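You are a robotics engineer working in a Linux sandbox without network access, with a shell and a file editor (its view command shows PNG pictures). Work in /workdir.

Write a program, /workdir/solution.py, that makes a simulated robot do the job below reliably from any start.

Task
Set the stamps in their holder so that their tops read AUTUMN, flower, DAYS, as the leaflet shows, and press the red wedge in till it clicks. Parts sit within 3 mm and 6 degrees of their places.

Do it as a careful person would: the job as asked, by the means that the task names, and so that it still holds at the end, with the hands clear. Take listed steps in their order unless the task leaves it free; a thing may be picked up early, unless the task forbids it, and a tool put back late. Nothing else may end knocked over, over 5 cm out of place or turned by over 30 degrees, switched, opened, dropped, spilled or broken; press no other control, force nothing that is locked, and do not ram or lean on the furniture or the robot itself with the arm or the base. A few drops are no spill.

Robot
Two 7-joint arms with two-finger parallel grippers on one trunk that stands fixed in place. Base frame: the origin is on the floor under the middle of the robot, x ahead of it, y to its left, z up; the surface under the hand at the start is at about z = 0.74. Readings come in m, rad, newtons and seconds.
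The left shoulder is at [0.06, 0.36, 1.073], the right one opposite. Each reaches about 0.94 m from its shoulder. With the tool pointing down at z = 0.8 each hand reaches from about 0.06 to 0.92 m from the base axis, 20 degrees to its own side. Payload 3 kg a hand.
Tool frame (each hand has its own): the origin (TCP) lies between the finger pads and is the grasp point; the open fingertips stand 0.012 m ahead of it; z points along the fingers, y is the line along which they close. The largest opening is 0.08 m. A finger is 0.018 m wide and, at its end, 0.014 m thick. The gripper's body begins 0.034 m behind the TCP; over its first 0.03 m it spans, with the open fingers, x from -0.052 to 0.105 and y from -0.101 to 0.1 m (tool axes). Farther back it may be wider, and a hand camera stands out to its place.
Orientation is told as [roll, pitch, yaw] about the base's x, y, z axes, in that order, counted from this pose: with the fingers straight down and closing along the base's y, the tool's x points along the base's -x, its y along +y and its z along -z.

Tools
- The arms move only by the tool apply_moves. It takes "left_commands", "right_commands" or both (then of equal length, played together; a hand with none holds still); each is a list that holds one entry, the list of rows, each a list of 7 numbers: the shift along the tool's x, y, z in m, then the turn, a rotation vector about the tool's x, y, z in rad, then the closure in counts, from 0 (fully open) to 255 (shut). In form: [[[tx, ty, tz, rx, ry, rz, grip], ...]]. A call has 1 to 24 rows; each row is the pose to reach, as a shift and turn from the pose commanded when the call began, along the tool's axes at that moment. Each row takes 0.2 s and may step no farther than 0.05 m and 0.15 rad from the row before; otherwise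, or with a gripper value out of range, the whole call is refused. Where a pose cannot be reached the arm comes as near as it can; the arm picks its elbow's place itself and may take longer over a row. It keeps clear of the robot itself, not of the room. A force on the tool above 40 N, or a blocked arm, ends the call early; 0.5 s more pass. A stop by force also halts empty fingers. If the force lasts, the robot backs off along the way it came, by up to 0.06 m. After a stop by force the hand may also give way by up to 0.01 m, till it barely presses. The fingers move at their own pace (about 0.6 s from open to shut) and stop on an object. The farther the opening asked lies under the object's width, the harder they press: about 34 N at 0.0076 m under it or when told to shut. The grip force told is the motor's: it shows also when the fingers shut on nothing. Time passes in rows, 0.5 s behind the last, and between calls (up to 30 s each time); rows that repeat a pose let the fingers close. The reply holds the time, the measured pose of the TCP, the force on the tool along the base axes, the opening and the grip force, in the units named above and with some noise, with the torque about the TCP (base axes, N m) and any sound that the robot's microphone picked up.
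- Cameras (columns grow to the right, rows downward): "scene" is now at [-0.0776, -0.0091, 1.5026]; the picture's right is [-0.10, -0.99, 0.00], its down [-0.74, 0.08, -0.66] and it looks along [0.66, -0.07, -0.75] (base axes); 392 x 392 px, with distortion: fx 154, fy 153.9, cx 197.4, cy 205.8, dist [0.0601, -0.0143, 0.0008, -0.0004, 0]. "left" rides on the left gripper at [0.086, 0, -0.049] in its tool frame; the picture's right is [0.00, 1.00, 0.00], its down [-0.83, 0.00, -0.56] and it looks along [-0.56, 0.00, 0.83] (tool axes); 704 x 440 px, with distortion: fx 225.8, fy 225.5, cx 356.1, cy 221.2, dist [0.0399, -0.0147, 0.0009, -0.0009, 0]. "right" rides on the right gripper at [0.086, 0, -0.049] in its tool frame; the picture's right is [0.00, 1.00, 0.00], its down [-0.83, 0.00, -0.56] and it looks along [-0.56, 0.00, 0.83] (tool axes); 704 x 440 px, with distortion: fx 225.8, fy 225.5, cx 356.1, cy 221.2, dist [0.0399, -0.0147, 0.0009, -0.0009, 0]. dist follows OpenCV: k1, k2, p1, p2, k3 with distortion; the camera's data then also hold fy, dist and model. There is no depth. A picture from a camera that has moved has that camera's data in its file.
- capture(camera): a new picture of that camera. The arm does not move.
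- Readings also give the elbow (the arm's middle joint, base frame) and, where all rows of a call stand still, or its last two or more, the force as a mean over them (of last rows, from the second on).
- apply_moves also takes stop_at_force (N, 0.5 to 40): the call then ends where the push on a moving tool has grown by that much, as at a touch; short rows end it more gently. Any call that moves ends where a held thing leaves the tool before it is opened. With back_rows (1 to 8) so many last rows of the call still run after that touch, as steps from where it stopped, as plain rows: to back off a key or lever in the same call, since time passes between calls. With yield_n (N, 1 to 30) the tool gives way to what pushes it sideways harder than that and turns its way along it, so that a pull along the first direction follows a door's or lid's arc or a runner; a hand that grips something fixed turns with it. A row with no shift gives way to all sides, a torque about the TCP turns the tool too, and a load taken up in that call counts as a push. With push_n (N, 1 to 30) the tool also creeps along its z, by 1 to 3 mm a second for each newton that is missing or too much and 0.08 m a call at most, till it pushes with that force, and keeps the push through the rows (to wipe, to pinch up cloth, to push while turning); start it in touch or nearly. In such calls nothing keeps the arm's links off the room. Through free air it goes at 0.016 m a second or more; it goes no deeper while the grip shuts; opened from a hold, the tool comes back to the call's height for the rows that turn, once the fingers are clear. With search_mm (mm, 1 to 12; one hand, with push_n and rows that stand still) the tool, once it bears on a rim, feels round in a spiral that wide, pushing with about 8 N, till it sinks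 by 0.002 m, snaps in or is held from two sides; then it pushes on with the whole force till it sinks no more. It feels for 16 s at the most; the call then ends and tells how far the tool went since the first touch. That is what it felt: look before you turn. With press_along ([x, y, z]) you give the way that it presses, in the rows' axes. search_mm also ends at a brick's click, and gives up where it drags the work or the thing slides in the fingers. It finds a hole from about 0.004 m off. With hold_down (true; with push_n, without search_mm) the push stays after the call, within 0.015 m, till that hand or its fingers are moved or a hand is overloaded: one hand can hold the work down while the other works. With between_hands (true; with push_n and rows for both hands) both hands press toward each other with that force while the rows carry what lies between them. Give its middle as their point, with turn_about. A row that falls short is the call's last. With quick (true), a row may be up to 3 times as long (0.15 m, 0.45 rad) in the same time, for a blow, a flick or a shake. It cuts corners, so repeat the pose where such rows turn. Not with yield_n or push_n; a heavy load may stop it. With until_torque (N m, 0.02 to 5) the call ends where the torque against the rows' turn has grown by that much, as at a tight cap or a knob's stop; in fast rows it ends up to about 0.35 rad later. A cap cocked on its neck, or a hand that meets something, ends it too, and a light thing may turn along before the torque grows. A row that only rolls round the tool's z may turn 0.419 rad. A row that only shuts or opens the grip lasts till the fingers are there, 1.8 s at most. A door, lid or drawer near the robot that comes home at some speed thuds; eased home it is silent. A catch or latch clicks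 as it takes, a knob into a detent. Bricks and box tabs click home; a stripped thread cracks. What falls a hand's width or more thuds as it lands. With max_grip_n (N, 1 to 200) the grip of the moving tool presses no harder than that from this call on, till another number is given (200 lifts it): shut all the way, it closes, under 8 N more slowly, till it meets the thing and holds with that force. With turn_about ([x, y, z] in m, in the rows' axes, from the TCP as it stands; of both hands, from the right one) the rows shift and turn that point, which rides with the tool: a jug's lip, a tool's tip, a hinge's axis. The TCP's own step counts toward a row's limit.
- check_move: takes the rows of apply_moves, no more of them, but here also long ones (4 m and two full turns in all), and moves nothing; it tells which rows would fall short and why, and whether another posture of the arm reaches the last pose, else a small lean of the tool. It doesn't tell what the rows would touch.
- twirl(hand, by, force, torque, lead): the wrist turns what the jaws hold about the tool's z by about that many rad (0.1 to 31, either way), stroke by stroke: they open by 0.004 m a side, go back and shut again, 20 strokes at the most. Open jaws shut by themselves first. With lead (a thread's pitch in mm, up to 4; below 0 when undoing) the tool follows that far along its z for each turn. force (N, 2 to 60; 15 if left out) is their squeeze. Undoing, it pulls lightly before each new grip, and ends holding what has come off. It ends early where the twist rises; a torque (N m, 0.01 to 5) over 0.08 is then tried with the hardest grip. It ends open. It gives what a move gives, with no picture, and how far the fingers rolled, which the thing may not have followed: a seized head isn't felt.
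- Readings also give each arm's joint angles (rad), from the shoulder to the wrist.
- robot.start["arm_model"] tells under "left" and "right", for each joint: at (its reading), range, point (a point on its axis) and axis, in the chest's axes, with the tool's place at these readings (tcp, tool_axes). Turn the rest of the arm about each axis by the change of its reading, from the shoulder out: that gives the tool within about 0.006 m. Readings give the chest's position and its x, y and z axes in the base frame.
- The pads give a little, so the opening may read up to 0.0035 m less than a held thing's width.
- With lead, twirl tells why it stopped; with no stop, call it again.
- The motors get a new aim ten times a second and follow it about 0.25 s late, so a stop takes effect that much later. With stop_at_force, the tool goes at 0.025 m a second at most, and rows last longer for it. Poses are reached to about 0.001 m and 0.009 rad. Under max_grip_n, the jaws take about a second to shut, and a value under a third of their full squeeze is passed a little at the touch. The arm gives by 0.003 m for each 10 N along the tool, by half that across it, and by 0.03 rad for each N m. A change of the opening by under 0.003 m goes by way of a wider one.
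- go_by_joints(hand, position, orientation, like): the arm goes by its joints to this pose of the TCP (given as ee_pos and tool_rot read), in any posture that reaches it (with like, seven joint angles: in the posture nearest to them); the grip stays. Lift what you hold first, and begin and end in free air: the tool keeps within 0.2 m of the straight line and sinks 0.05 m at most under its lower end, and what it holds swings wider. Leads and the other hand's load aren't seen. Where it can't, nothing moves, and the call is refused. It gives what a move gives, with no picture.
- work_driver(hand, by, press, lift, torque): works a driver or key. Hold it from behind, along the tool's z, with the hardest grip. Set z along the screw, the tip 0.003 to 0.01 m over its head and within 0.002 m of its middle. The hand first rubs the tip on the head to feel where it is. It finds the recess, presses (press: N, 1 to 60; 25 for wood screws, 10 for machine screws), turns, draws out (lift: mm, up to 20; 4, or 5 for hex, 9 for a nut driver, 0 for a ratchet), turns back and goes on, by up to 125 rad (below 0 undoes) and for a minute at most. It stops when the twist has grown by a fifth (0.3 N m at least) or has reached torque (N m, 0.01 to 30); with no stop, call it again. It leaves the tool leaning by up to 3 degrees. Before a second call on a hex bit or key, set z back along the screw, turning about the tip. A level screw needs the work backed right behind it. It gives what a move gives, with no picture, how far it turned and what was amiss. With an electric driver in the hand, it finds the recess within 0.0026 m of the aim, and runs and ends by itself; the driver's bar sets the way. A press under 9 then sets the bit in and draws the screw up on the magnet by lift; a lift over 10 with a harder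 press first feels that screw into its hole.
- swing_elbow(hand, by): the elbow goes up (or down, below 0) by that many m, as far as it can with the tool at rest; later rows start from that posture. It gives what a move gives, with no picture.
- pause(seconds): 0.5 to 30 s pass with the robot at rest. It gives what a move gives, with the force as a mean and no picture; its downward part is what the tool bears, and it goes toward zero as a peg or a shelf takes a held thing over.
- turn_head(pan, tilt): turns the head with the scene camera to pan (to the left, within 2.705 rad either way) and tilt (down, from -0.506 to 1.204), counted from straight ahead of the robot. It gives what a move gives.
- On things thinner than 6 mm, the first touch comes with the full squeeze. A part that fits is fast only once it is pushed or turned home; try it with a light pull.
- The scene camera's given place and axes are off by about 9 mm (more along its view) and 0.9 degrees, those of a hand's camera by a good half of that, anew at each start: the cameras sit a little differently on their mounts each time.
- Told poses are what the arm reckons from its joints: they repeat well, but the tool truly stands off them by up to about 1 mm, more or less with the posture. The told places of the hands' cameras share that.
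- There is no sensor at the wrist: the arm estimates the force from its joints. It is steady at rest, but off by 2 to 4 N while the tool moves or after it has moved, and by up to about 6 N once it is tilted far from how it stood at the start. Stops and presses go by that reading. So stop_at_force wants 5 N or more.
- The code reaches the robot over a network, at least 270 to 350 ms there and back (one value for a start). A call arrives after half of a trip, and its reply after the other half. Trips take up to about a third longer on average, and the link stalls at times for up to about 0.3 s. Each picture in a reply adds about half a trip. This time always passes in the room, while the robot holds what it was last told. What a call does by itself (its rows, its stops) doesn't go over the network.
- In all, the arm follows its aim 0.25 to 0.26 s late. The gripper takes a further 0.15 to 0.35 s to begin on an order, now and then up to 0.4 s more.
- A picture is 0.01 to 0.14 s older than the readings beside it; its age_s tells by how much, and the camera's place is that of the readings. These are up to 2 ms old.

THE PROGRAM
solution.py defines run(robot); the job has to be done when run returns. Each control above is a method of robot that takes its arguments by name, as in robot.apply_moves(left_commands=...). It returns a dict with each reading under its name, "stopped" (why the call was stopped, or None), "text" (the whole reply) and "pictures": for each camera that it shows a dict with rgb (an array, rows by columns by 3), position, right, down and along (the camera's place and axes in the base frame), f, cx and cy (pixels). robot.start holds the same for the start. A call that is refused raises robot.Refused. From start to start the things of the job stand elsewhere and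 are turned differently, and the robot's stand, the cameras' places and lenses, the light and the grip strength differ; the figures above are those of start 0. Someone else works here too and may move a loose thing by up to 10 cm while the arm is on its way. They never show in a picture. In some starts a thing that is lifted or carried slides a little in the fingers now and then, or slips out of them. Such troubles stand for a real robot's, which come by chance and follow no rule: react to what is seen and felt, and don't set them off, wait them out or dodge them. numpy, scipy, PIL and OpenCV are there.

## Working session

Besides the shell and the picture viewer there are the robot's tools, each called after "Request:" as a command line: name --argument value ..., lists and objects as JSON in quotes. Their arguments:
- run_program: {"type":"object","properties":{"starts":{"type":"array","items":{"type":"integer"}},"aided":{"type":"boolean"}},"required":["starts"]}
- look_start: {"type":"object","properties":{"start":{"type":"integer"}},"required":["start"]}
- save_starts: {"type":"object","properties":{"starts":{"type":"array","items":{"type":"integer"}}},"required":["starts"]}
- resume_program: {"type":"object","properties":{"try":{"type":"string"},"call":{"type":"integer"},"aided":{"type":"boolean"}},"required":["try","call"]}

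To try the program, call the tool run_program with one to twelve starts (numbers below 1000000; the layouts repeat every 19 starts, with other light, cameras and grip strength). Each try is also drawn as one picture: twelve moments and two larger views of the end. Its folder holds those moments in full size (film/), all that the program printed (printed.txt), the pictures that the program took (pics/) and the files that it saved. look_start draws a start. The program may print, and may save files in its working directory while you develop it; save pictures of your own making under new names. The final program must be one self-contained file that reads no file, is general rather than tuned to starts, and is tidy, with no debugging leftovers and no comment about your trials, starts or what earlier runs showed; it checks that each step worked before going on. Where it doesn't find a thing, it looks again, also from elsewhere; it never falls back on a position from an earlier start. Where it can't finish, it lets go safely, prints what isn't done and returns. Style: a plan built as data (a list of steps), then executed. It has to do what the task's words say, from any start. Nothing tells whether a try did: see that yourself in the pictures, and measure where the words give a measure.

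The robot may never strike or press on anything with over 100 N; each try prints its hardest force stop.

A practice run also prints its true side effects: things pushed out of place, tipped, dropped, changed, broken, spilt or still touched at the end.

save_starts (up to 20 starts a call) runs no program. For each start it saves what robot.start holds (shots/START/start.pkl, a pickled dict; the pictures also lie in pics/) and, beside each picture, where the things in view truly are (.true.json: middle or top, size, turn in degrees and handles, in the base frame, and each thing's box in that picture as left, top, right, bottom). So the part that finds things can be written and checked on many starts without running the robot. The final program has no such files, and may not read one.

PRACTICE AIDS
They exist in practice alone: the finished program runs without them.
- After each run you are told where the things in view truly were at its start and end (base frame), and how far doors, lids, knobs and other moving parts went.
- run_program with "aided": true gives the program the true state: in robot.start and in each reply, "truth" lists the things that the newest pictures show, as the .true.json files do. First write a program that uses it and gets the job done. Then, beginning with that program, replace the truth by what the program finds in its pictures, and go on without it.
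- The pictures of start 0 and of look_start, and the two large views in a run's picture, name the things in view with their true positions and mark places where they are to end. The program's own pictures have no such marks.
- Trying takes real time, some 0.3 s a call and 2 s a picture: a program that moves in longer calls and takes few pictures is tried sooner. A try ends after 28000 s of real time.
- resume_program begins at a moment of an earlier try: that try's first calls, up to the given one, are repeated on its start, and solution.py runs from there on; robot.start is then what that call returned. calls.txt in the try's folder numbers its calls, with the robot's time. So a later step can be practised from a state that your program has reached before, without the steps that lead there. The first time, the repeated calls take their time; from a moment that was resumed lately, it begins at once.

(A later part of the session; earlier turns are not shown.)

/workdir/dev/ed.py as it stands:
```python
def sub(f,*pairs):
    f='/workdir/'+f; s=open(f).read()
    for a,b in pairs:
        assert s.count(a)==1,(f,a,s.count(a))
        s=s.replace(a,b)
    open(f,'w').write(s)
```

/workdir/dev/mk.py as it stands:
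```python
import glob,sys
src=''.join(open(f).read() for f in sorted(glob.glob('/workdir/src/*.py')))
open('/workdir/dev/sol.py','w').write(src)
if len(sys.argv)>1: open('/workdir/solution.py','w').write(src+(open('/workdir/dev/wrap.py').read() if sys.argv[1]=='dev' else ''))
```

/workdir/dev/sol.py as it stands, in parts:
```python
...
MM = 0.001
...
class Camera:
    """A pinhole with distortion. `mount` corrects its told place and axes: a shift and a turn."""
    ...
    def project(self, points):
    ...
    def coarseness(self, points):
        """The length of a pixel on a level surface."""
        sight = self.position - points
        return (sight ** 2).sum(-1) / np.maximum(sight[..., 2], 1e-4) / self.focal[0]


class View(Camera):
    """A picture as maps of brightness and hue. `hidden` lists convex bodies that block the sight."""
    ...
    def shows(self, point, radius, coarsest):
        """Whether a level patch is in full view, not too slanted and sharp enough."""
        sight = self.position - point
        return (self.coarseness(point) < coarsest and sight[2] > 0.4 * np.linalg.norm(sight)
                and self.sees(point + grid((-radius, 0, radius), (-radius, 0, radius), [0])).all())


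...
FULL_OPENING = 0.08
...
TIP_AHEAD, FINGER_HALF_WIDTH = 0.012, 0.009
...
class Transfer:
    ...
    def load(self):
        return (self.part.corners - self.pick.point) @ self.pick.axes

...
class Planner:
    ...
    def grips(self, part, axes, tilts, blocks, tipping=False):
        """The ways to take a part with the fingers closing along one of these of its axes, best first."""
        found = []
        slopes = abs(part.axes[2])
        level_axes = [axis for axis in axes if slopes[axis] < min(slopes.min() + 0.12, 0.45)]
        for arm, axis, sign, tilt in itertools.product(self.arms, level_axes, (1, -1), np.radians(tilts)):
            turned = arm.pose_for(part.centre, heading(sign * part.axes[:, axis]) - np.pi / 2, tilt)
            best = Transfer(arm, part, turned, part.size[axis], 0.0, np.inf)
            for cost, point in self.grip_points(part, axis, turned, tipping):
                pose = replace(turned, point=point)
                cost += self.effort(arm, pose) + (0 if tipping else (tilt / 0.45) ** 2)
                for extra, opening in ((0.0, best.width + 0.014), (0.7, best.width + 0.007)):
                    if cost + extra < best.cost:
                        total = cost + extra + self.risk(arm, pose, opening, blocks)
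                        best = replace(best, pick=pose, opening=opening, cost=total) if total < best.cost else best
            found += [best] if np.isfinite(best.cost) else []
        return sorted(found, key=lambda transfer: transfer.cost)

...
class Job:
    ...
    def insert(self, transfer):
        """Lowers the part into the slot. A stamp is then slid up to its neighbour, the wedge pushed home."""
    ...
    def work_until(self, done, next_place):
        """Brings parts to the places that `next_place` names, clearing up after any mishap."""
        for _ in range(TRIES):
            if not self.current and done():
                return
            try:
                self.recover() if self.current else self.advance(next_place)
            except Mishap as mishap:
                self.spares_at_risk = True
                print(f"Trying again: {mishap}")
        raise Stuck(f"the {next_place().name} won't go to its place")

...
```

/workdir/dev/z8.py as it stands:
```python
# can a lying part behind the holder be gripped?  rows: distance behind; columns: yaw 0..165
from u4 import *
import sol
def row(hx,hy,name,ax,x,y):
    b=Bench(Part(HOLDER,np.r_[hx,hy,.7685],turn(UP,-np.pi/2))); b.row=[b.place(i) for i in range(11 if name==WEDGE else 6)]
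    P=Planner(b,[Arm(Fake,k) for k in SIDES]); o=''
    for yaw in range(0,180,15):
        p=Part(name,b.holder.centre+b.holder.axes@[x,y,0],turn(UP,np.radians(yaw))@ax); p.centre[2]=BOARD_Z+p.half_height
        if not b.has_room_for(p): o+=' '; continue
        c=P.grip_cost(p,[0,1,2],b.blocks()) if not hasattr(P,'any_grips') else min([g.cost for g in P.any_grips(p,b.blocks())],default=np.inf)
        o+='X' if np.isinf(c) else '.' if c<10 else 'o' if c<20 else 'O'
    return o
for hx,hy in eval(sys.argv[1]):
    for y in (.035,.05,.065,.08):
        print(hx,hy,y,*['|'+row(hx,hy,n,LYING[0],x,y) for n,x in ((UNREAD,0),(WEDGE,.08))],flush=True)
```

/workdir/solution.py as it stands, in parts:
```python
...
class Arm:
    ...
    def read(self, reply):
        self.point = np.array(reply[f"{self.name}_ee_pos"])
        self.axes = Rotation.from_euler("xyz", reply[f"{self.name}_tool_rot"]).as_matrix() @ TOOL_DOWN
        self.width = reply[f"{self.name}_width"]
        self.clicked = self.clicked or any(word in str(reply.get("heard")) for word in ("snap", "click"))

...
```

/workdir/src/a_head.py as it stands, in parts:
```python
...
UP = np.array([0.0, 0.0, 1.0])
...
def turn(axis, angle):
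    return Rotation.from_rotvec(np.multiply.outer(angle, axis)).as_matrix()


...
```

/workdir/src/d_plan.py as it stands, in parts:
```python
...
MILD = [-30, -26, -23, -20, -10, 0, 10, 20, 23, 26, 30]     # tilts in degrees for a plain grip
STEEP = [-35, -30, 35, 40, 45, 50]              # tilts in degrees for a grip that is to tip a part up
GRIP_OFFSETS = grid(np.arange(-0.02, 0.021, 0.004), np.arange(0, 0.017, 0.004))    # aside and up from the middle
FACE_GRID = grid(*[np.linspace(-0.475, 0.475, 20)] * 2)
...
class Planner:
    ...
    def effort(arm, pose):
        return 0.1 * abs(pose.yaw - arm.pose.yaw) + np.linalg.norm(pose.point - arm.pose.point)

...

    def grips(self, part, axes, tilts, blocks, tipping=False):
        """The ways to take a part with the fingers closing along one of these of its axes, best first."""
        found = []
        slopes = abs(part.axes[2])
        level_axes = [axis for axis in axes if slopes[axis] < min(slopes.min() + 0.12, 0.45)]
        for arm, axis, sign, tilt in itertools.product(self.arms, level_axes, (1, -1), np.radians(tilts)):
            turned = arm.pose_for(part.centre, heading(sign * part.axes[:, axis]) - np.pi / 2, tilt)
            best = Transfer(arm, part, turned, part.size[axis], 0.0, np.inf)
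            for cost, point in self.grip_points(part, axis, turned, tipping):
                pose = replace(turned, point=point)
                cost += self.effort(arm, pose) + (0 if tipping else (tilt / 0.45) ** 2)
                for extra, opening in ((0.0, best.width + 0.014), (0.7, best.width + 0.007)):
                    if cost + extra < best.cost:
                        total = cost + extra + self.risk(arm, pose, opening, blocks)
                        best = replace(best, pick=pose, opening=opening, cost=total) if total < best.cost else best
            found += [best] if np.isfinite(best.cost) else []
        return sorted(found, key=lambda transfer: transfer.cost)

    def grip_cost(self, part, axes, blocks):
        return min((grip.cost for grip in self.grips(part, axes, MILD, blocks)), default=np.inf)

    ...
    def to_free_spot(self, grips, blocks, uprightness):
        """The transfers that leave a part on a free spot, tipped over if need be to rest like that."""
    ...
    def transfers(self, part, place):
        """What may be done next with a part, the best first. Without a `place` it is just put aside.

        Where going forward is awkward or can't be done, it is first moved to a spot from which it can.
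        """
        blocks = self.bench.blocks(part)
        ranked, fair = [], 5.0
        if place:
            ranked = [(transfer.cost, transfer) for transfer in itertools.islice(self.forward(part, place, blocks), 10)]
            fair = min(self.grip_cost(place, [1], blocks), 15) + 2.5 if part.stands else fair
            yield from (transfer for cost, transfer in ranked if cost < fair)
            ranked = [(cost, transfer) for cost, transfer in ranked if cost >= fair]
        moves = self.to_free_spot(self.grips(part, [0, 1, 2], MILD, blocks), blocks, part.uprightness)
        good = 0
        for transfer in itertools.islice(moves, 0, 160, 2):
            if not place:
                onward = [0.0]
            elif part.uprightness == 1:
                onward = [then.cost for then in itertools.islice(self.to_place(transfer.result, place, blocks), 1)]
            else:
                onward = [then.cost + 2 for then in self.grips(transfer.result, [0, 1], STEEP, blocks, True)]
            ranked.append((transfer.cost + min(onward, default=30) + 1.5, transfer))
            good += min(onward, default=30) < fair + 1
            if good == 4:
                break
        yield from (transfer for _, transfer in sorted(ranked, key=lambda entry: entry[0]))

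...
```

```bash
cd /workdir && cp -r src dev/src_v2 && cat > /tmp/e1.py <<'EOF'
import sys; sys.path.insert(0,'dev')
from ed import sub
sub('src/d_plan.py',
('''    def grips(self, part, axes, tilts, blocks, tipping=False):
        """The ways to take a part with the fingers closing along one of these of its axes, best first."""
        found = []
''','''    def grips(self, part, axes, tilts, blocks, tipping=False, skew=0.0):
        """The ways to take a part with the fingers closing along one of these of its axes, best first.

        With a `skew` the fingers come askew by that angle, and turn the part as they close.
        """
        part, found = replace(part, axes=turn(UP, skew) @ part.axes), []
'''),
('''                cost += self.effort(arm, pose) + (0 if tipping else (tilt / 0.45) ** 2)
                for extra, opening in ((0.0, best.width + 0.014), (0.7, best.width + 0.007)):
''','''                cost += self.effort(arm, pose) + (0 if tipping else (tilt / 0.45) ** 2) + 10 * abs(skew)
                reach = FINGER_HALF_WIDTH + np.linalg.norm((point - part.centre)[:2])
                span = (best.width + 2 * reach * abs(np.sin(skew))) / np.cos(skew)
                for extra, opening in ((0.0, span + 0.014), (0.7, span + 0.007)):
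'''),
('''    def grip_cost(self, part, axes, blocks):
''','''    def any_grips(self, part, blocks):
        """Plain grips on any of the part's faces or, if there is none, steep ones and ones that are askew."""
        return self.grips(part, [0, 1, 2], MILD, blocks) or sorted(
            (grip for skew in np.radians(SKEWS) for grip in self.grips(part, [0, 1, 2], MILD + STEEP, blocks, skew=skew)),
            key=lambda grip: grip.cost)

    def grip_cost(self, part, axes, blocks):
'''),
('''self.to_free_spot(self.grips(part, [0, 1, 2], MILD, blocks), blocks, part.uprightness)''','''self.to_free_spot(self.any_grips(part, blocks), blocks, part.uprightness)'''),
('''GRIP_OFFSETS =''','''SKEWS = [-26, -13, 0, 13, 26]                   # degrees by which fingers may meet a part that is hard to get at
GRIP_OFFSETS ='''))
EOF
python3 /tmp/e1.py && python3 dev/mk.py && cd dev && time python3 z8.py "[(0.805,0.0),(0.70,0.03)]"
```

```text
0.805 0.0 0.035 |OOOXOoOOOOoo |OXOXXXXXOXOo
0.805 0.0 0.05 |OOOXooOOXooo |.OoXoooooXoo
0.805 0.0 0.065 |ooXXXXXXXXoo |.OoXoo.ooXoo
0.805 0.0 0.08 |XXXXXXXXXXXX |oooXXOOXOXOo
0.7 0.03 0.035 |...o.....o.. |..ooo...oXo.
0.7 0.03 0.05 |............ |............
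0.7 0.03 0.065 |............ |...o.....o..
0.7 0.03 0.08 |...o........ |....o...o...
real	8m26.801s
user	8m26.680s
sys	0m0.111s
```

```bash
cd /workdir && python3 - <<'EOF'
import json,glob
for s in range(19):
    f=glob.glob(f'shots/{s}/**/*scene*.true.json',recursive=True)
    if not f: continue
    T=json.load(open(f[0]))
    T=T if isinstance(T,list) else T.get('things',T)
    h=[t for t in T if 'holder' in t['name']]
    print(s,[round(x,3) for x in (h[0].get('centre') or h[0].get('middle'))] if h else None,end=' | ')
EOF
```

```text
0 [0.755, -0.02, 0.768] | 1 [0.755, -0.02, 0.768] | 2 None | 3 None | 4 None | 5 None | 6 None | 7 None | 8 [0.755, -0.02, 0.768] | 9 None | 10 None | 11 None | 12 None | 13 None | 14 None | 15 None | 16 [0.705, 0.03, 0.768] | 17 None | 18 None | 
```

```bash
cd /workdir && cat > /tmp/e2.py <<'EOF'
import sys; sys.path.insert(0,'dev')
from ed import sub
sub('src/d_plan.py',
('''        return self.grips(part, [0, 1, 2], MILD, blocks) or sorted(
            (grip for skew in np.radians(SKEWS) for grip in self.grips(part, [0, 1, 2], MILD + STEEP, blocks, skew=skew)),
            key=lambda grip: grip.cost)
''','''        awkward = (grip for skew in np.radians(SKEWS)
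                   for grip in self.grips(part, [0, 1, 2], MILD + STEEP, blocks, skew=skew))
        return self.grips(part, [0, 1, 2], MILD, blocks) or sorted(awkward, key=lambda grip: grip.cost)
'''),
('''                    if cost + extra < best.cost:
''','''                    if cost + extra < best.cost and opening <= FULL_OPENING:
'''))
sub('src/e_job.py',
('''            except Mishap as mishap:
''','''            except (Mishap, self.robot.Refused) as mishap:
'''))
EOF
python3 /tmp/e2.py && python3 dev/mk.py dev && awk 'length>120' dev/sol.py | head; python3 -m pyflakes dev/sol.py 2>&1 | head -5; (cd dev && time python3 u4.py 0 0 2>&1 | tail -22 | cut -c1-160)
```

```text
python3.13: No module named pyflakes
0 A:~r0(1)l0(4) U:~r-26(3)l0(3) T:l0(4) U:r0(5) M:~l0(1)l0(4) N:r-10(6) f:~r0(2)^l45>-45(4)r0(4) D:^r35>-45(6)r0(4) A:r0(3) Y:~r-10(1)r0(3) S:r0(3) w:r0(2) 8s
1 A:~r-10(2)l0(3) U:~r0(1)l0(4) T:~r0(1)l0(4) U:l0(5) M:r0(4) N:r0(4) f:r0(4) D:r0(4) A:~l0(1)r0(3) Y:r0(3) S:~l-20(4)r0(3) w:r0(2) 2s
2 A:~l0(1)l0(3) U:l0(3) T:^r35>-45(6)l0(4) U:~r0(1)l0(3) M:l0(3) N:l0(3) f:~l0(1)l0(3) D:l0(3) A:l0(3) Y:l0(3) S:l0(3) w:l0(3) 3s
3 A:l0(4) U:~r0(1)l0(5) T:l0(6) U:~r0(2)^r45>-45(5)l0(6) M:~l0(1)^r-30>60(4)l-10(6) N:l-10(8) f:l-20(9) D:~l-30(4)r-23(10) A:~l0(1)r-20(8) Y:~r0(1)r-10(8) S:r-1
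4 A:l0(3) U:~r-20(2)l0(3) T:~r-10(1)l0(3) U:~r0(1)l0(3) M:l0(3) N:~r0(1)l0(3) f:l0(4) D:l0(4) A:l0(5) Y:r0(4) S:~r-23(2)r0(3) w:r0(2) 2s
5 A:~r10(1)~r0(1)l-20(7) U:~r0(1)l-23(9) T:r-20(9) U:[flower]~r-26(3)r-20(8) M:~l0(1)r-10(7) N:r-10(6) f:r0(5) D:r0(4) A:r0(4) Y:~r0(1)r0(4) S:r0(4) w:r-20(5) 2
6 A:l0(3) U:~l-20(1)l0(3) T:l0(3) U:~r0(1)l0(3) M:~l0(1)l0(3) N:l0(3) f:~r0(1)l0(3) D:~r-10(2)l0(3) A:~l0(1)l0(4) Y:~r-10(1)l0(4) S:^r45>-45(4)l0(4) w:r0(2) 3s
7 A:~l0(1)l0(3) U:~l0(1)~l0(1)l0(3) T:l0(5) U:l0(3) M:l0(5) N:l0(4) f:l0(3) D:~l0(1)l0(3) A:~l0(1)^l40>-45(4)l0(4) Y:l0(6) S:~l0(1)l0(4) w:~r0(6)^l45>-45(4)r0(2
8 A:~l0(1)l0(3) U:~r0(0)l0(4) T:l0(4) U:~r0(1)l0(4) M:~l0(1)l0(4) N:r0(4) f:r0(3) D:~r0(1)r0(3) A:~l0(1)r0(3) Y:r0(5) S:r0(3) w:~r-20(2)r0(2) 3s
9 A:~l-10(1)l0(3) U:r0(4) T:~r-10(1)r0(3) U:r0(3) M:~r0(1)r0(3) N:~l0(0)r0(3) f:r0(3) D:~l0(1)r0(4) A:~l0(1)r0(4) Y:r0(3) S:r0(3) w:r0(1) 3s
10 A:l0(4) U:l0(5) T:l0(4) U:~r-10(1)l0(3) M:l0(3) N:l0(3) f:^l-30>55(4)l0(3) D:l0(3) A:l0(3) Y:l0(4) S:~r0(1)l0(3) w:l0(2) 2s
11 A:~l0(1)l0(3) U:l0(7) T:[N]~l-10(1)~l0(1)l0(3) U:~l0(1)l0(3) M:l0(3) N:l0(3) f:~r0(1)l0(3) D:~l0(1)l0(3) A:~l0(1)l0(4) Y:r-10(6) S:l0(6) w:r0(2) 3s
12 A:l0(3) U:l0(3) T:l0(3) U:~r0(1)l0(3) M:l0(3) N:l0(3) f:l0(4) D:~l-10(1)l0(3) A:l0(3) Y:l0(3) S:~l-10(2)r0(3) w:l0(2) 2s
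13 A:l0(3) U:l0(3) T:~r0(1)l0(3) U:l0(3) M:~l-10(1)l0(3) N:l0(3) f:l0(3) D:l0(3) A:~l0(1)l0(3) Y:r0(3) S:r0(3) w:r0(2) 2s
14 A:l0(3) U:~l-10(1)l0(3) T:l0(5) U:~r0(1)l0(3) M:l0(5) N:l0(3) f:~r0(4)^r45>-45(4)l0(3) D:l0(3) A:l0(3) Y:^r45>-45(4)l0(5) S:r0(4) w:l0(2) 3s
15 A:l0(3) U:l0(3) T:l0(5) U:~r0(1)r0(3) M:l0(3) N:r0(3) f:r0(3) D:r0(3) A:l0(4) Y:r0(3) S:r0(3) w:r0(2) 1s
16 A:l0(3) U:r0(5) T:r0(4) U:l0(5) M:l0(3) N:l0(3) f:l0(5) D:~l0(0)r0(3) A:l0(3) Y:r0(4) S:r0(4) w:~r-10(1)r0(2) 2s
17 A:l0(4) U:r0(4) T:~r0(1)r0(3) U:r0(4) M:~l0(1)l0(3) N:l0(3) f:r0(3) D:~l0(1)l0(3) A:~l0(0)r0(3) Y:r0(3) S:r0(4) w:r0(2) 2s
18 A:l-23(8) U:l0(5) T:l0(6) U:~r0(1)l0(6) M:l-10(7) N:l-10(8) f:^r35>-45(7)l-20(10) D:r-20(10) A:~l0(1)r-20(8) Y:r-10(8) S:~l0(1)r-10(6) w:r-10(4) 3s
real	0m53.275s
user	0m53.130s
sys	0m0.122s
```

```bash
cd /workdir && python3 dev/mk.py final && python3 -c "import ast;ast.parse(open('solution.py').read())" && tail -3 solution.py && wc -l solution.py
```

```text
                    job.clear_hands()
            return
    print("The stamps are set and the wedge has clicked.")
1676 solution.py
```

Request:
run_program --starts '[102,103,104,105,106,107]'

```text
start 102: the program ran to its end; ended at 768 s after 435 calls; force stops 0; side effects: none; picture: runs/019_start102/film.png
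truly, at the start (base frame, m): letter a stamp middle [0.714, 0.4, 0.776], turned 130.0 degrees; letter a stamp middle [0.473, 0.121, 0.749], turned 35.0 degrees; letter d stamp middle [0.736, 0.258, 0.776], turned 145.0 degrees; letter m stamp middle [0.797, 0.076, 0.776], turned -177.0 degrees; letter n stamp middle [0.597, 0.379, 0.776], turned 43.0 degrees; letter s stamp middle [0.684, 0.162, 0.776], turned 97.0 degrees; letter t stamp middle [0.486, -0.026, 0.758], turned -135.0 degrees; letter u stamp middle [0.567, 0.168, 0.776], turned 99.0 degrees; letter u stamp middle [0.609, 0.107, 0.776], turned 145.0 degrees; letter y stamp middle [0.653, 0.064, 0.776], turned 61.0 degrees; flower stamp middle [0.603, 0.153, 0.776], turned -170.0 degrees; locking wedge middle [0.557, -0.292, 0.746], turned -88.0 degrees; letter e stamp middle [0.635, 0.34, 0.776], turned -98.0 degrees; letter o stamp middle [0.58, 0.23, 0.776], turned -104.0 degrees; letter r stamp middle [0.69, -0.07, 0.776], turned -81.0 degrees; cloth middle [0.674, 0.583, 0.746], its own corners [[0.536, 0.685, 0.743], [0.535, 0.478, 0.745], [0.825, 0.503, 0.741], [0.812, 0.641, 0.741]], 59% lying open
truly, at the end (base frame, m): letter a stamp middle [0.756, 0.178, 0.78], turned -90.0 degrees; letter a stamp middle [0.755, 0.033, 0.78], turned -91.0 degrees; letter d stamp middle [0.755, 0.051, 0.78], turned -90.0 degrees; letter m stamp middle [0.755, 0.106, 0.78], turned -90.0 degrees; letter n stamp middle [0.755, 0.088, 0.78], turned 90.0 degrees; letter s stamp middle [0.755, -0.004, 0.78], turned -90.0 degrees; letter t stamp middle [0.755, 0.142, 0.78], turned -90.0 degrees; letter u stamp middle [0.755, 0.124, 0.78], turned -90.0 degrees; letter u stamp middle [0.756, 0.16, 0.78],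 turned -90.0 degrees; letter y stamp middle [0.755, 0.014, 0.78], turned -90.0 degrees; flower stamp middle [0.755, 0.069, 0.78], turned -90.0 degrees; locking wedge middle [0.755, -0.02, 0.783], turned 90.0 degrees; letter e stamp middle [0.635, 0.34, 0.776], turned -98.0 degrees; letter o stamp middle [0.58, 0.23, 0.776], turned -104.0 degrees; cloth middle [0.674, 0.583, 0.746], its own corners [[0.536, 0.685, 0.743], [0.535, 0.478, 0.745], [0.825, 0.503, 0.741], [0.812, 0.641, 0.741]], 59% lying open
The stamps are set and the wedge has clicked.

start 103: the program ran to its end; ended at 745 s after 427 calls; force stops 0; side effects: none; picture: runs/019_start103/film.png
truly, at the start (base frame, m): letter a stamp middle [0.784, 0.186, 0.776], turned 96.0 degrees; letter a stamp middle [0.637, 0.273, 0.776], turned -93.0 degrees; letter d stamp middle [0.624, -0.077, 0.776], turned 107.0 degrees; letter m stamp middle [0.539, 0.014, 0.776], turned 67.0 degrees; letter n stamp middle [0.559, -0.088, 0.776], turned 90.0 degrees; letter s stamp middle [0.8, -0.22, 0.776], turned 168.0 degrees; letter t stamp middle [0.573, -0.029, 0.776], turned -141.0 degrees; letter u stamp middle [0.69, -0.356, 0.776], turned 96.0 degrees; letter u stamp middle [0.583, -0.323, 0.776], turned -178.0 degrees; letter y stamp middle [0.768, -0.26, 0.776], turned 131.0 degrees; flower stamp middle [0.639, -0.343, 0.776], turned 49.0 degrees; locking wedge middle [0.824, -0.087, 0.776], turned 101.0 degrees; letter o stamp middle [0.58, 0.13, 0.776], turned -104.0 degrees; letter e stamp middle [0.635, 0.24, 0.776], turned -98.0 degrees; letter r stamp middle [0.69, -0.17, 0.776], turned -81.0 degrees; stamp project board middle [0.68, -0.02, 0.755], turned -90.0 degrees
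truly, at the end (base frame, m): letter a stamp middle [0.755, 0.078, 0.78], turned -90.0 degrees; letter a stamp middle [0.755, -0.067, 0.78], turned -90.0 degrees; letter d stamp middle [0.755, -0.049, 0.78], turned -90.0 degrees; letter m stamp middle [0.755, 0.006, 0.78], turned -90.0 degrees; letter n stamp middle [0.755, -0.012, 0.78], turned 90.0 degrees; letter s stamp middle [0.755, -0.104, 0.78], turned -90.0 degrees; letter t stamp middle [0.755, 0.042, 0.78], turned -90.0 degrees; letter u stamp middle [0.755, 0.024, 0.78], turned -90.0 degrees; letter u stamp middle [0.755, 0.06, 0.78], turned -90.0 degrees; letter y stamp middle [0.755, -0.085, 0.78], turned -90.0 degrees; flower stamp middle [0.755, -0.03, 0.78], turned 90.0 degrees; locking wedge middle [0.755, -0.12, 0.783], turned 90.0 degrees; cloth middle [0.674, 0.483, 0.746], its own corners [[0.536, 0.585, 0.743], [0.535, 0.378, 0.745], [0.825, 0.403, 0.741], [0.812, 0.541, 0.741]], 59% lying open; letter e stamp middle [0.635, 0.24, 0.776], turned -98.0 degrees
The stamps are set and the wedge has clicked.

start 104: the program ran to its end; ended at 618 s after 384 calls; force stops 0; side effects: none; picture: runs/019_start104/film.png
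truly, at the start (base frame, m): letter a stamp middle [0.53, 0.211, 0.776], turned 121.0 degrees; letter a stamp middle [0.77, 0.017, 0.776], turned 110.0 degrees; letter d stamp middle [0.562, 0.25, 0.776], turned 117.0 degrees; letter m stamp middle [0.599, -0.055, 0.776], turned 60.0 degrees; letter n stamp middle [0.613, 0.252, 0.776], turned 84.0 degrees; letter s stamp middle [0.593, -0.264, 0.776], turned -25.0 degrees; letter t stamp middle [0.793, -0.282, 0.776], turned 115.0 degrees; letter u stamp middle [0.469, -0.149, 0.776], turned -131.0 degrees; letter u stamp middle [0.696, -0.239, 0.776], turned -18.0 degrees; letter y stamp middle [0.564, -0.195, 0.776], turned -88.0 degrees; flower stamp middle [0.57, 0.037, 0.776], turned 139.0 degrees; locking wedge middle [0.538, -0.337, 0.776], turned 62.0 degrees; letter e stamp middle [0.585, 0.19, 0.776], turned -98.0 degrees; letter o stamp middle [0.53, 0.08, 0.776], turned -104.0 degrees; letter r stamp middle [0.64, -0.22, 0.776], turned -81.0 degrees; cloth middle [0.624, 0.433, 0.746], its own corners [[0.486, 0.535, 0.743], [0.485, 0.328, 0.745], [0.775, 0.353, 0.741], [0.761, 0.492, 0.741]], 59% lying open
truly, at the end (base frame, m): letter a stamp middle [0.705, -0.117, 0.78], turned -90.0 degrees; letter a stamp middle [0.705, 0.028, 0.78], turned -90.0 degrees; letter d stamp middle [0.705, -0.099, 0.78], turned -90.0 degrees; letter m stamp middle [0.705, -0.044, 0.78], turned -90.0 degrees; letter n stamp middle [0.705, -0.062, 0.78], turned 90.0 degrees; letter s stamp middle [0.704, -0.154, 0.78], turned -90.0 degrees; letter t stamp middle [0.705, -0.008, 0.78], turned -90.0 degrees; letter u stamp middle [0.705, -0.026, 0.78], turned -90.0 degrees; letter u stamp middle [0.705, 0.01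, 0.78], turned -90.0 degrees; letter y stamp middle [0.705, -0.135, 0.78], turned -90.0 degrees; flower stamp middle [0.705, -0.081, 0.78], turned 90.0 degrees; locking wedge middle [0.705, -0.17, 0.783], turned 89.0 degrees; cloth middle [0.624, 0.433, 0.746], its own corners [[0.486, 0.535, 0.743], [0.485, 0.328, 0.745], [0.775, 0.353, 0.741], [0.761, 0.492, 0.741]], 59% lying open; letter e stamp middle [0.585, 0.19, 0.776], turned -98.0 degrees
Trying again: stopped in row 10 (right hand): the held thing left the tool; the commanded pose is now the measured one
The stamps are set and the wedge has clicked.

start 105: the program ran to its end; ended at 847 s after 496 calls; force stops 0; side effects: none; picture: runs/019_start105/film.png
truly, at the start (base frame, m): letter a stamp middle [0.62, 0.104, 0.776], turned -33.0 degrees; letter a stamp middle [0.693, 0.195, 0.776], turned 68.0 degrees; letter d stamp middle [0.557, 0.029, 0.776], turned -52.0 degrees; letter m stamp middle [0.634, 0.233, 0.776], turned -122.0 degrees; letter n stamp middle [0.537, 0.085, 0.776], turned 128.0 degrees; letter s stamp middle [0.558, -0.183, 0.776], turned 50.0 degrees; letter t stamp middle [0.803, 0.149, 0.776], turned 17.0 degrees; letter u stamp middle [0.642, 0.317, 0.776], turned 84.0 degrees; letter u stamp middle [0.809, -0.148, 0.776], turned -13.0 degrees; letter y stamp middle [0.549, -0.088, 0.776], turned -169.0 degrees; flower stamp middle [0.487, -0.083, 0.749], turned -66.0 degrees; locking wedge middle [0.607, -0.152, 0.776], turned -143.0 degrees; letter o stamp middle [0.58, 0.28, 0.776], turned -104.0 degrees; letter e stamp middle [0.635, 0.39, 0.776], turned -98.0 degrees; letter r stamp middle [0.69, -0.02, 0.776], turned -81.0 degrees;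 stamp project board middle [0.68, 0.13, 0.755], turned -90.0 degrees
truly, at the end (base frame, m): letter a stamp middle [0.756, 0.082, 0.78], turned -90.0 degrees; letter a stamp middle [0.756, 0.227, 0.78], turned -90.0 degrees; letter d stamp middle [0.756, 0.101, 0.78], turned -90.0 degrees; letter m stamp middle [0.756, 0.155, 0.78], turned -90.0 degrees; letter n stamp middle [0.756, 0.137, 0.78], turned 90.0 degrees; letter s stamp middle [0.755, 0.045, 0.78], turned -90.0 degrees; letter t stamp middle [0.756, 0.191, 0.78], turned -90.0 degrees; letter u stamp middle [0.756, 0.209, 0.78], turned -90.0 degrees; letter u stamp middle [0.756, 0.173, 0.78], turned -90.0 degrees; letter y stamp middle [0.756, 0.064, 0.78], turned -90.0 degrees; flower stamp middle [0.756, 0.119, 0.78], turned -90.0 degrees; locking wedge middle [0.756, 0.03, 0.783], turned -90.0 degrees; letter e stamp middle [0.635, 0.39, 0.776], turned -98.0 degrees; letter o stamp middle [0.58, 0.28, 0.776], turned -104.0 degrees; cloth middle [0.674, 0.633, 0.746], its own corners [[0.536, 0.736, 0.743], [0.535, 0.528, 0.745], [0.825, 0.553, 0.741], [0.811, 0.692, 0.741]], 59% lying open
Trying again: stopped in row 20 (left hand): the held thing left the tool; the commanded pose is now the measured one
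Trying again: stopped in row 11 (left hand): the held thing left the tool; the commanded pose is now the measured one
Trying again: stopped in row 14 (left hand): the held thing left the tool; the commanded pose is now the measured one
The stamps are set and the wedge has clicked.

start 106: the program ran to its end; ended at 707 s after 410 calls; force stops 0; side effects: none; picture: runs/019_start106/film.png
truly, at the start (base frame, m): letter a stamp middle [0.553, 0.328, 0.776], turned 113.0 degrees; letter a stamp middle [0.591, 0.298, 0.776], turned 171.0 degrees; letter d stamp middle [0.784, 0.239, 0.776], turned 157.0 degrees; letter m stamp middle [0.589, 0.16, 0.776], turned -103.0 degrees; letter n stamp middle [0.796, 0.131, 0.776], turned -168.0 degrees; letter s stamp middle [0.538, 0.093, 0.776], turned 57.0 degrees; letter t stamp middle [0.615, 0.122, 0.776], turned 66.0 degrees; letter u stamp middle [0.531, 0.049, 0.776], turned 3.0 degrees; letter u stamp middle [0.71, 0.147, 0.776], turned -40.0 degrees; letter y stamp middle [0.798, -0.074, 0.776], turned 172.0 degrees; flower stamp middle [0.783, -0.225, 0.776], turned 84.0 degrees; locking wedge middle [0.548, -0.077, 0.776], turned -163.0 degrees; letter r stamp middle [0.69, -0.07, 0.776], turned -81.0 degrees; stamp project board middle [0.68, 0.08, 0.755], turned -90.0 degrees; stamp holder middle [0.755, 0.08, 0.768], turned -90.0 degrees; letter o stamp middle [0.58, 0.23, 0.776], turned -104.0 degrees
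truly, at the end (base frame, m): letter a stamp middle [0.755, 0.034, 0.78], turned -90.0 degrees; letter a stamp middle [0.755, 0.178, 0.78], turned -90.0 degrees; letter d stamp middle [0.755, 0.052, 0.78], turned -90.0 degrees; letter m stamp middle [0.755, 0.106, 0.78], turned -90.0 degrees; letter n stamp middle [0.755, 0.088, 0.78], turned 90.0 degrees; letter s stamp middle [0.755, -0.005, 0.78], turned -90.0 degrees; letter t stamp middle [0.755, 0.142, 0.78], turned -90.0 degrees; letter u stamp middle [0.755, 0.124, 0.78], turned -90.0 degrees; letter u stamp middle [0.755, 0.16, 0.78], turned -90.0 degrees; letter y stamp middle [0.755, 0.016, 0.78], turned -90.0 degrees; flower stamp middle [0.755, 0.07, 0.78], turned 90.0 degrees; locking wedge middle [0.755, -0.02, 0.783], turned -90.0 degrees; letter e stamp middle [0.635, 0.34, 0.776], turned -98.0 degrees; letter o stamp middle [0.58, 0.23, 0.776], turned -104.0 degrees; cloth middle [0.674, 0.583, 0.746], its own corners [[0.536, 0.685, 0.743], [0.535, 0.478, 0.745], [0.825, 0.503, 0.741], [0.812, 0.641, 0.741]], 59% lying open
The stamps are set and the wedge has clicked.

start 107: the program ran to its end; ended at 528 s after 316 calls; force stops 0; side effects: none; picture: runs/019_start107/film.png
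truly, at the start (base frame, m): letter a stamp middle [0.549, 0.291, 0.776], turned -43.0 degrees; letter a stamp middle [0.656, 0.41, 0.776], turned 33.0 degrees; letter d stamp middle [0.758, 0.05, 0.776], turned 79.0 degrees; letter m stamp middle [0.601, 0.048, 0.776], turned 21.0 degrees; letter n stamp middle [0.482, 0.188, 0.776], turned -68.0 degrees; letter s stamp middle [0.787, 0.092, 0.776], turned -123.0 degrees; letter t stamp middle [0.541, 0.088, 0.776], turned 17.0 degrees; letter u stamp middle [0.661, -0.19, 0.776], turned -138.0 degrees; letter u stamp middle [0.647, -0.011, 0.776], turned -90.0 degrees; letter y stamp middle [0.518, -0.169, 0.776], turned 5.0 degrees; flower stamp middle [0.65, 0.171, 0.776], turned 71.0 degrees; locking wedge middle [0.573, -0.036, 0.776], turned 119.0 degrees; letter e stamp middle [0.585, 0.34, 0.776], turned -98.0 degrees; letter r stamp middle [0.64, -0.07, 0.776], turned -81.0 degrees; letter o stamp middle [0.53, 0.23, 0.776], turned -104.0 degrees; stamp holder middle [0.705, 0.08, 0.768], turned -90.0 degrees
truly, at the end (base frame, m): letter a stamp middle [0.705, 0.177, 0.78], turned -90.0 degrees; letter a stamp middle [0.705, 0.032, 0.78], turned -90.0 degrees; letter d stamp middle [0.705, 0.05, 0.78], turned -90.0 degrees; letter m stamp middle [0.705, 0.105, 0.78], turned -90.0 degrees; letter n stamp middle [0.705, 0.087, 0.78], turned -90.0 degrees; letter s stamp middle [0.705, -0.005, 0.78], turned -91.0 degrees; letter t stamp middle [0.705, 0.141, 0.78], turned -90.0 degrees; letter u stamp middle [0.705, 0.123, 0.78], turned -90.0 degrees; letter u stamp middle [0.705, 0.159, 0.78], turned -90.0 degrees; letter y stamp middle [0.705, 0.014, 0.78], turned -91.0 degrees; flower stamp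 middle [0.705, 0.069, 0.78], turned 90.0 degrees; locking wedge middle [0.705, -0.02, 0.783], turned 89.0 degrees; letter e stamp middle [0.585, 0.34, 0.776], turned -98.0 degrees; cloth middle [0.624, 0.583, 0.746], its own corners [[0.486, 0.685, 0.743], [0.485, 0.478, 0.745], [0.775, 0.503, 0.741], [0.761, 0.642, 0.741]], 59% lying open; letter o stamp middle [0.53, 0.23, 0.776], turned -104.0 degrees
The stamps are set and the wedge has clicked.
```

View /workdir/runs/019_start105/film.png

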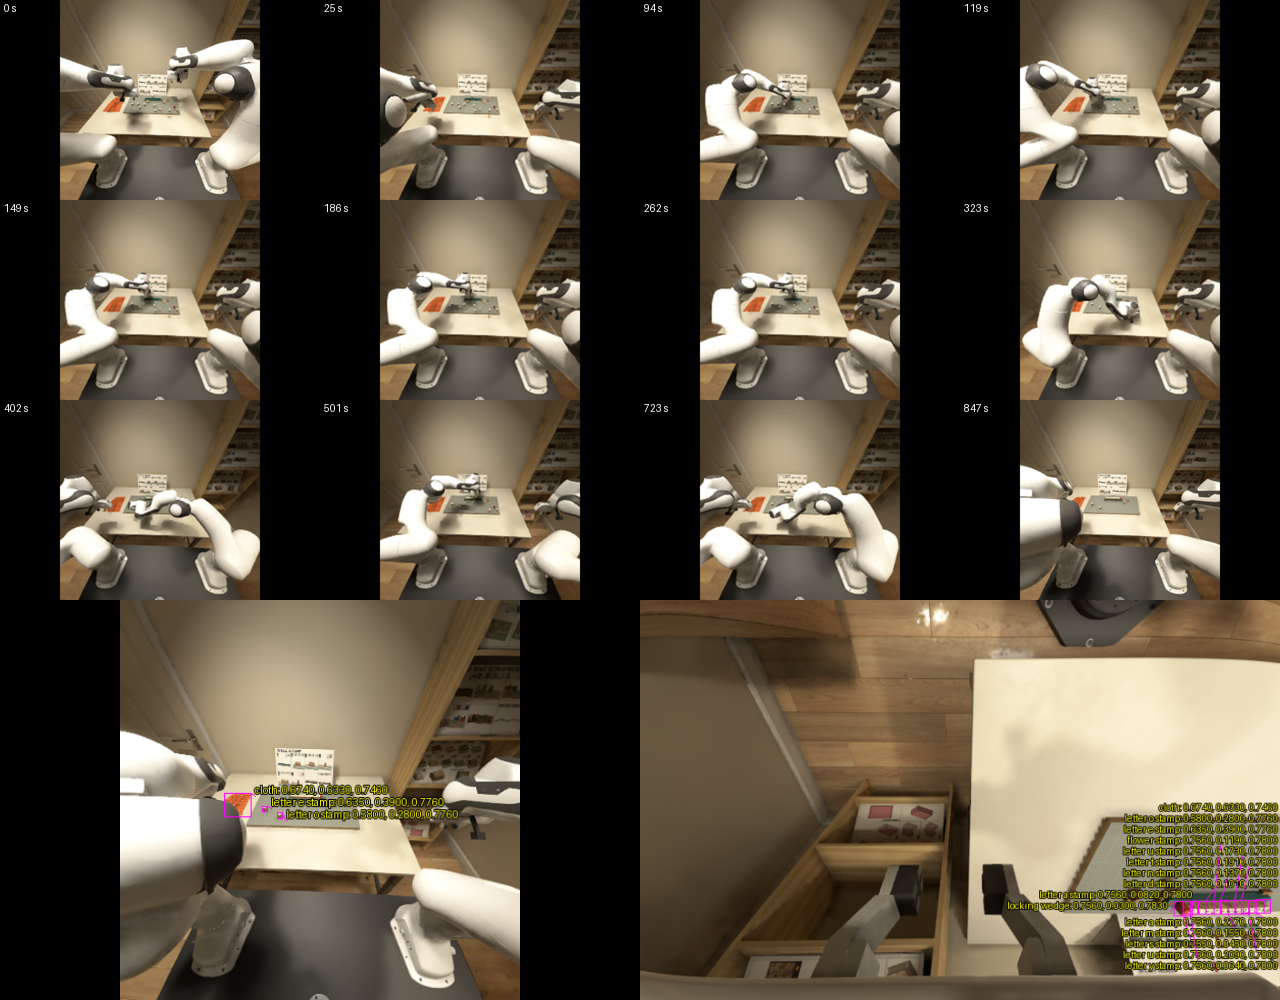

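```bash
cd /workdir && cp solution.py dev/final_v2.py && ls runs/019_start105 runs/019_start105/film && ls runs/019_start105/pics | tail -12
```

```text
runs/019_start105:
calls.txt
film
film.png
pics
printed.txt
solution.py

runs/019_start105/film:
00_0s.png
01_25s.png
02_94s.png
03_119s.png
04_149s.png
05_186s.png
06_262s.png
07_323s.png
08_402s.png
09_501s.png
10_723s.png
11_847s.png
520_left.json
520_left.png
526_left.json
526_left.png
533_left.json
533_left.png
539_left.json
539_left.png
541_left.json
541_left.png
543_left.json
543_left.png
```

```bash
cd /workdir && cat > dev/zz1.py <<'EOF'
import json,glob,sys,numpy as np,cv2
sys.path.insert(0,'dev')
from sol import *
from PIL import Image
def load(f):
    d=json.load(open(f)); d={k:(np.array(v) if isinstance(v,list) else v) for k,v in d.items()}
    d['rgb']=np.array(Image.open(f[:-5]+'.png').convert('RGB')); return d
rows=[]
for run,hx,hy in (('019_start105',.756,.13),('019_start107',.705,.08),('019_start104',.705,-.07)):
    fs=sorted(glob.glob(f'runs/{run}/pics/*_[lr]*.json'),key=lambda f:int(f.split('/')[-1].split('_')[0]))[-22:]
    t=np.array([hx,hy-.005,.798]); best=[]
    for f in fs:
        d=load(f); v=View(d)
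        if v.shows(t,.02,1.2*MM): best.append((v.coarseness(t),f))
    if not best: continue
    f=min(best)[1]; d=load(f); c=Camera(d,np.zeros(6))
    X,Y=np.meshgrid(np.arange(hx+.02,hx-.03,-.0002),np.arange(hy+.125,hy-.125,-.0002),indexing='ij')
    px=c.project(np.stack([X,Y,np.full_like(X,.798)],-1)).astype(np.float32)
    rows.append(cv2.remap(d['rgb'],px,None,cv2.INTER_CUBIC)); print(f)
Image.fromarray(np.vstack(rows)).save('dev/zz1.png')
EOF
python3 dev/zz1.py
```

```text
runs/019_start105/pics/497_left.json
runs/019_start107/pics/315_left.json
runs/019_start104/pics/396_right.json
```

View /workdir/dev/zz1.png

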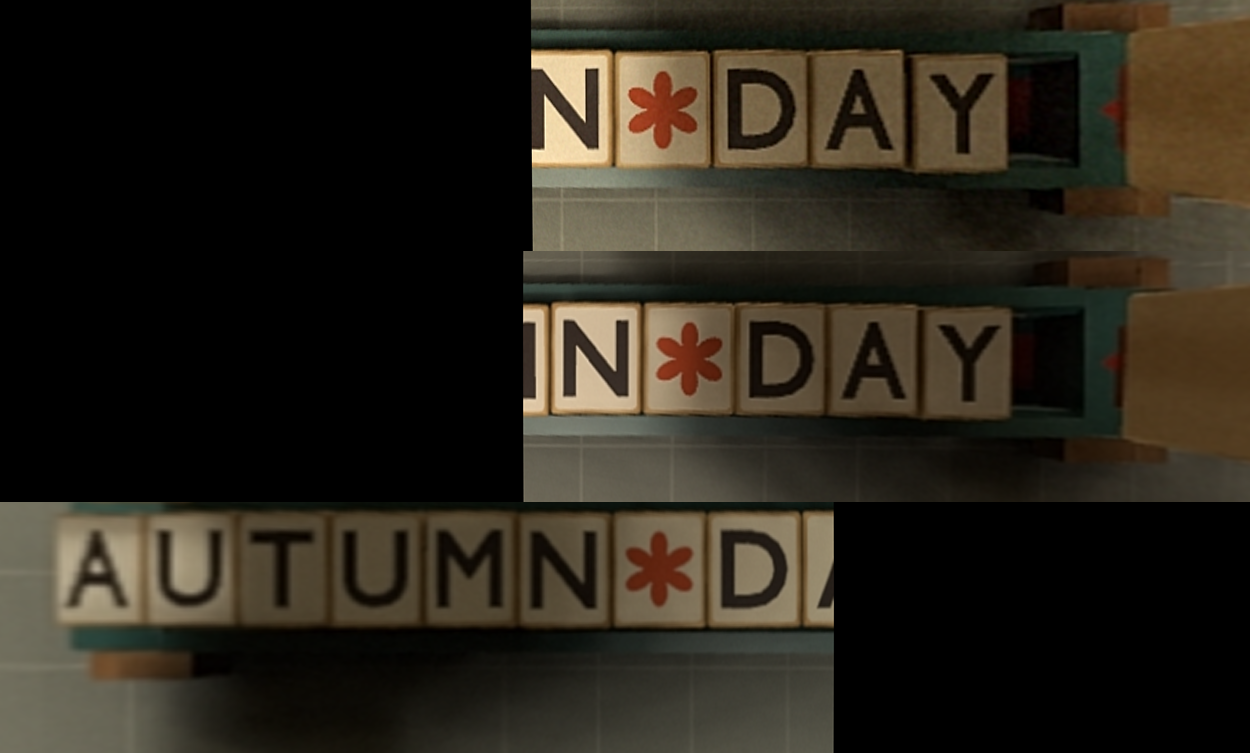

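```bash
cd /workdir && f=$(ls shots/0/pics/*scene*.true.json shots/0/*scene*.true.json 2>/dev/null | head -1); python3 - "$f" <<'EOF'
import json,sys
T=json.load(open(sys.argv[1])); T=T if isinstance(T,list) else T.get('things',T)
for t in T:
    if any(w in t['name'] for w in ('holder','wedge','letter s','place','mark')): print(json.dumps(t)[:420])
print([t['name'] for t in T])
EOF
```

```text
{"name": "letter s stamp", "centre": [0.785, -0.232, 0.776], "size": [0.018, 0.022, 0.036], "yaw": -163.0, "tilt": 0, "foot_top_z": [0.758, 0.794]}
{"name": "locking wedge", "centre": [0.663, -0.075, 0.776], "size": [0.012, 0.022, 0.036], "yaw": -121.0, "tilt": 0, "foot_top_z": [0.758, 0.794]}
{"name": "stamp holder", "centre": [0.755, -0.02, 0.768], "size": [0.257, 0.035, 0.021], "yaw": -90.0, "tilt": 0, "foot_top_z": [0.758, 0.779], "box": [169, 185, 206, 192]}
['letter a stamp', 'letter a stamp', 'letter d stamp', 'letter m stamp', 'letter n stamp', 'letter s stamp', 'letter t stamp', 'letter u stamp', 'letter u stamp', 'letter y stamp', 'flower stamp', 'locking wedge', 'letter r stamp', 'letter e stamp', 'stamp project board', 'stamp holder']
```

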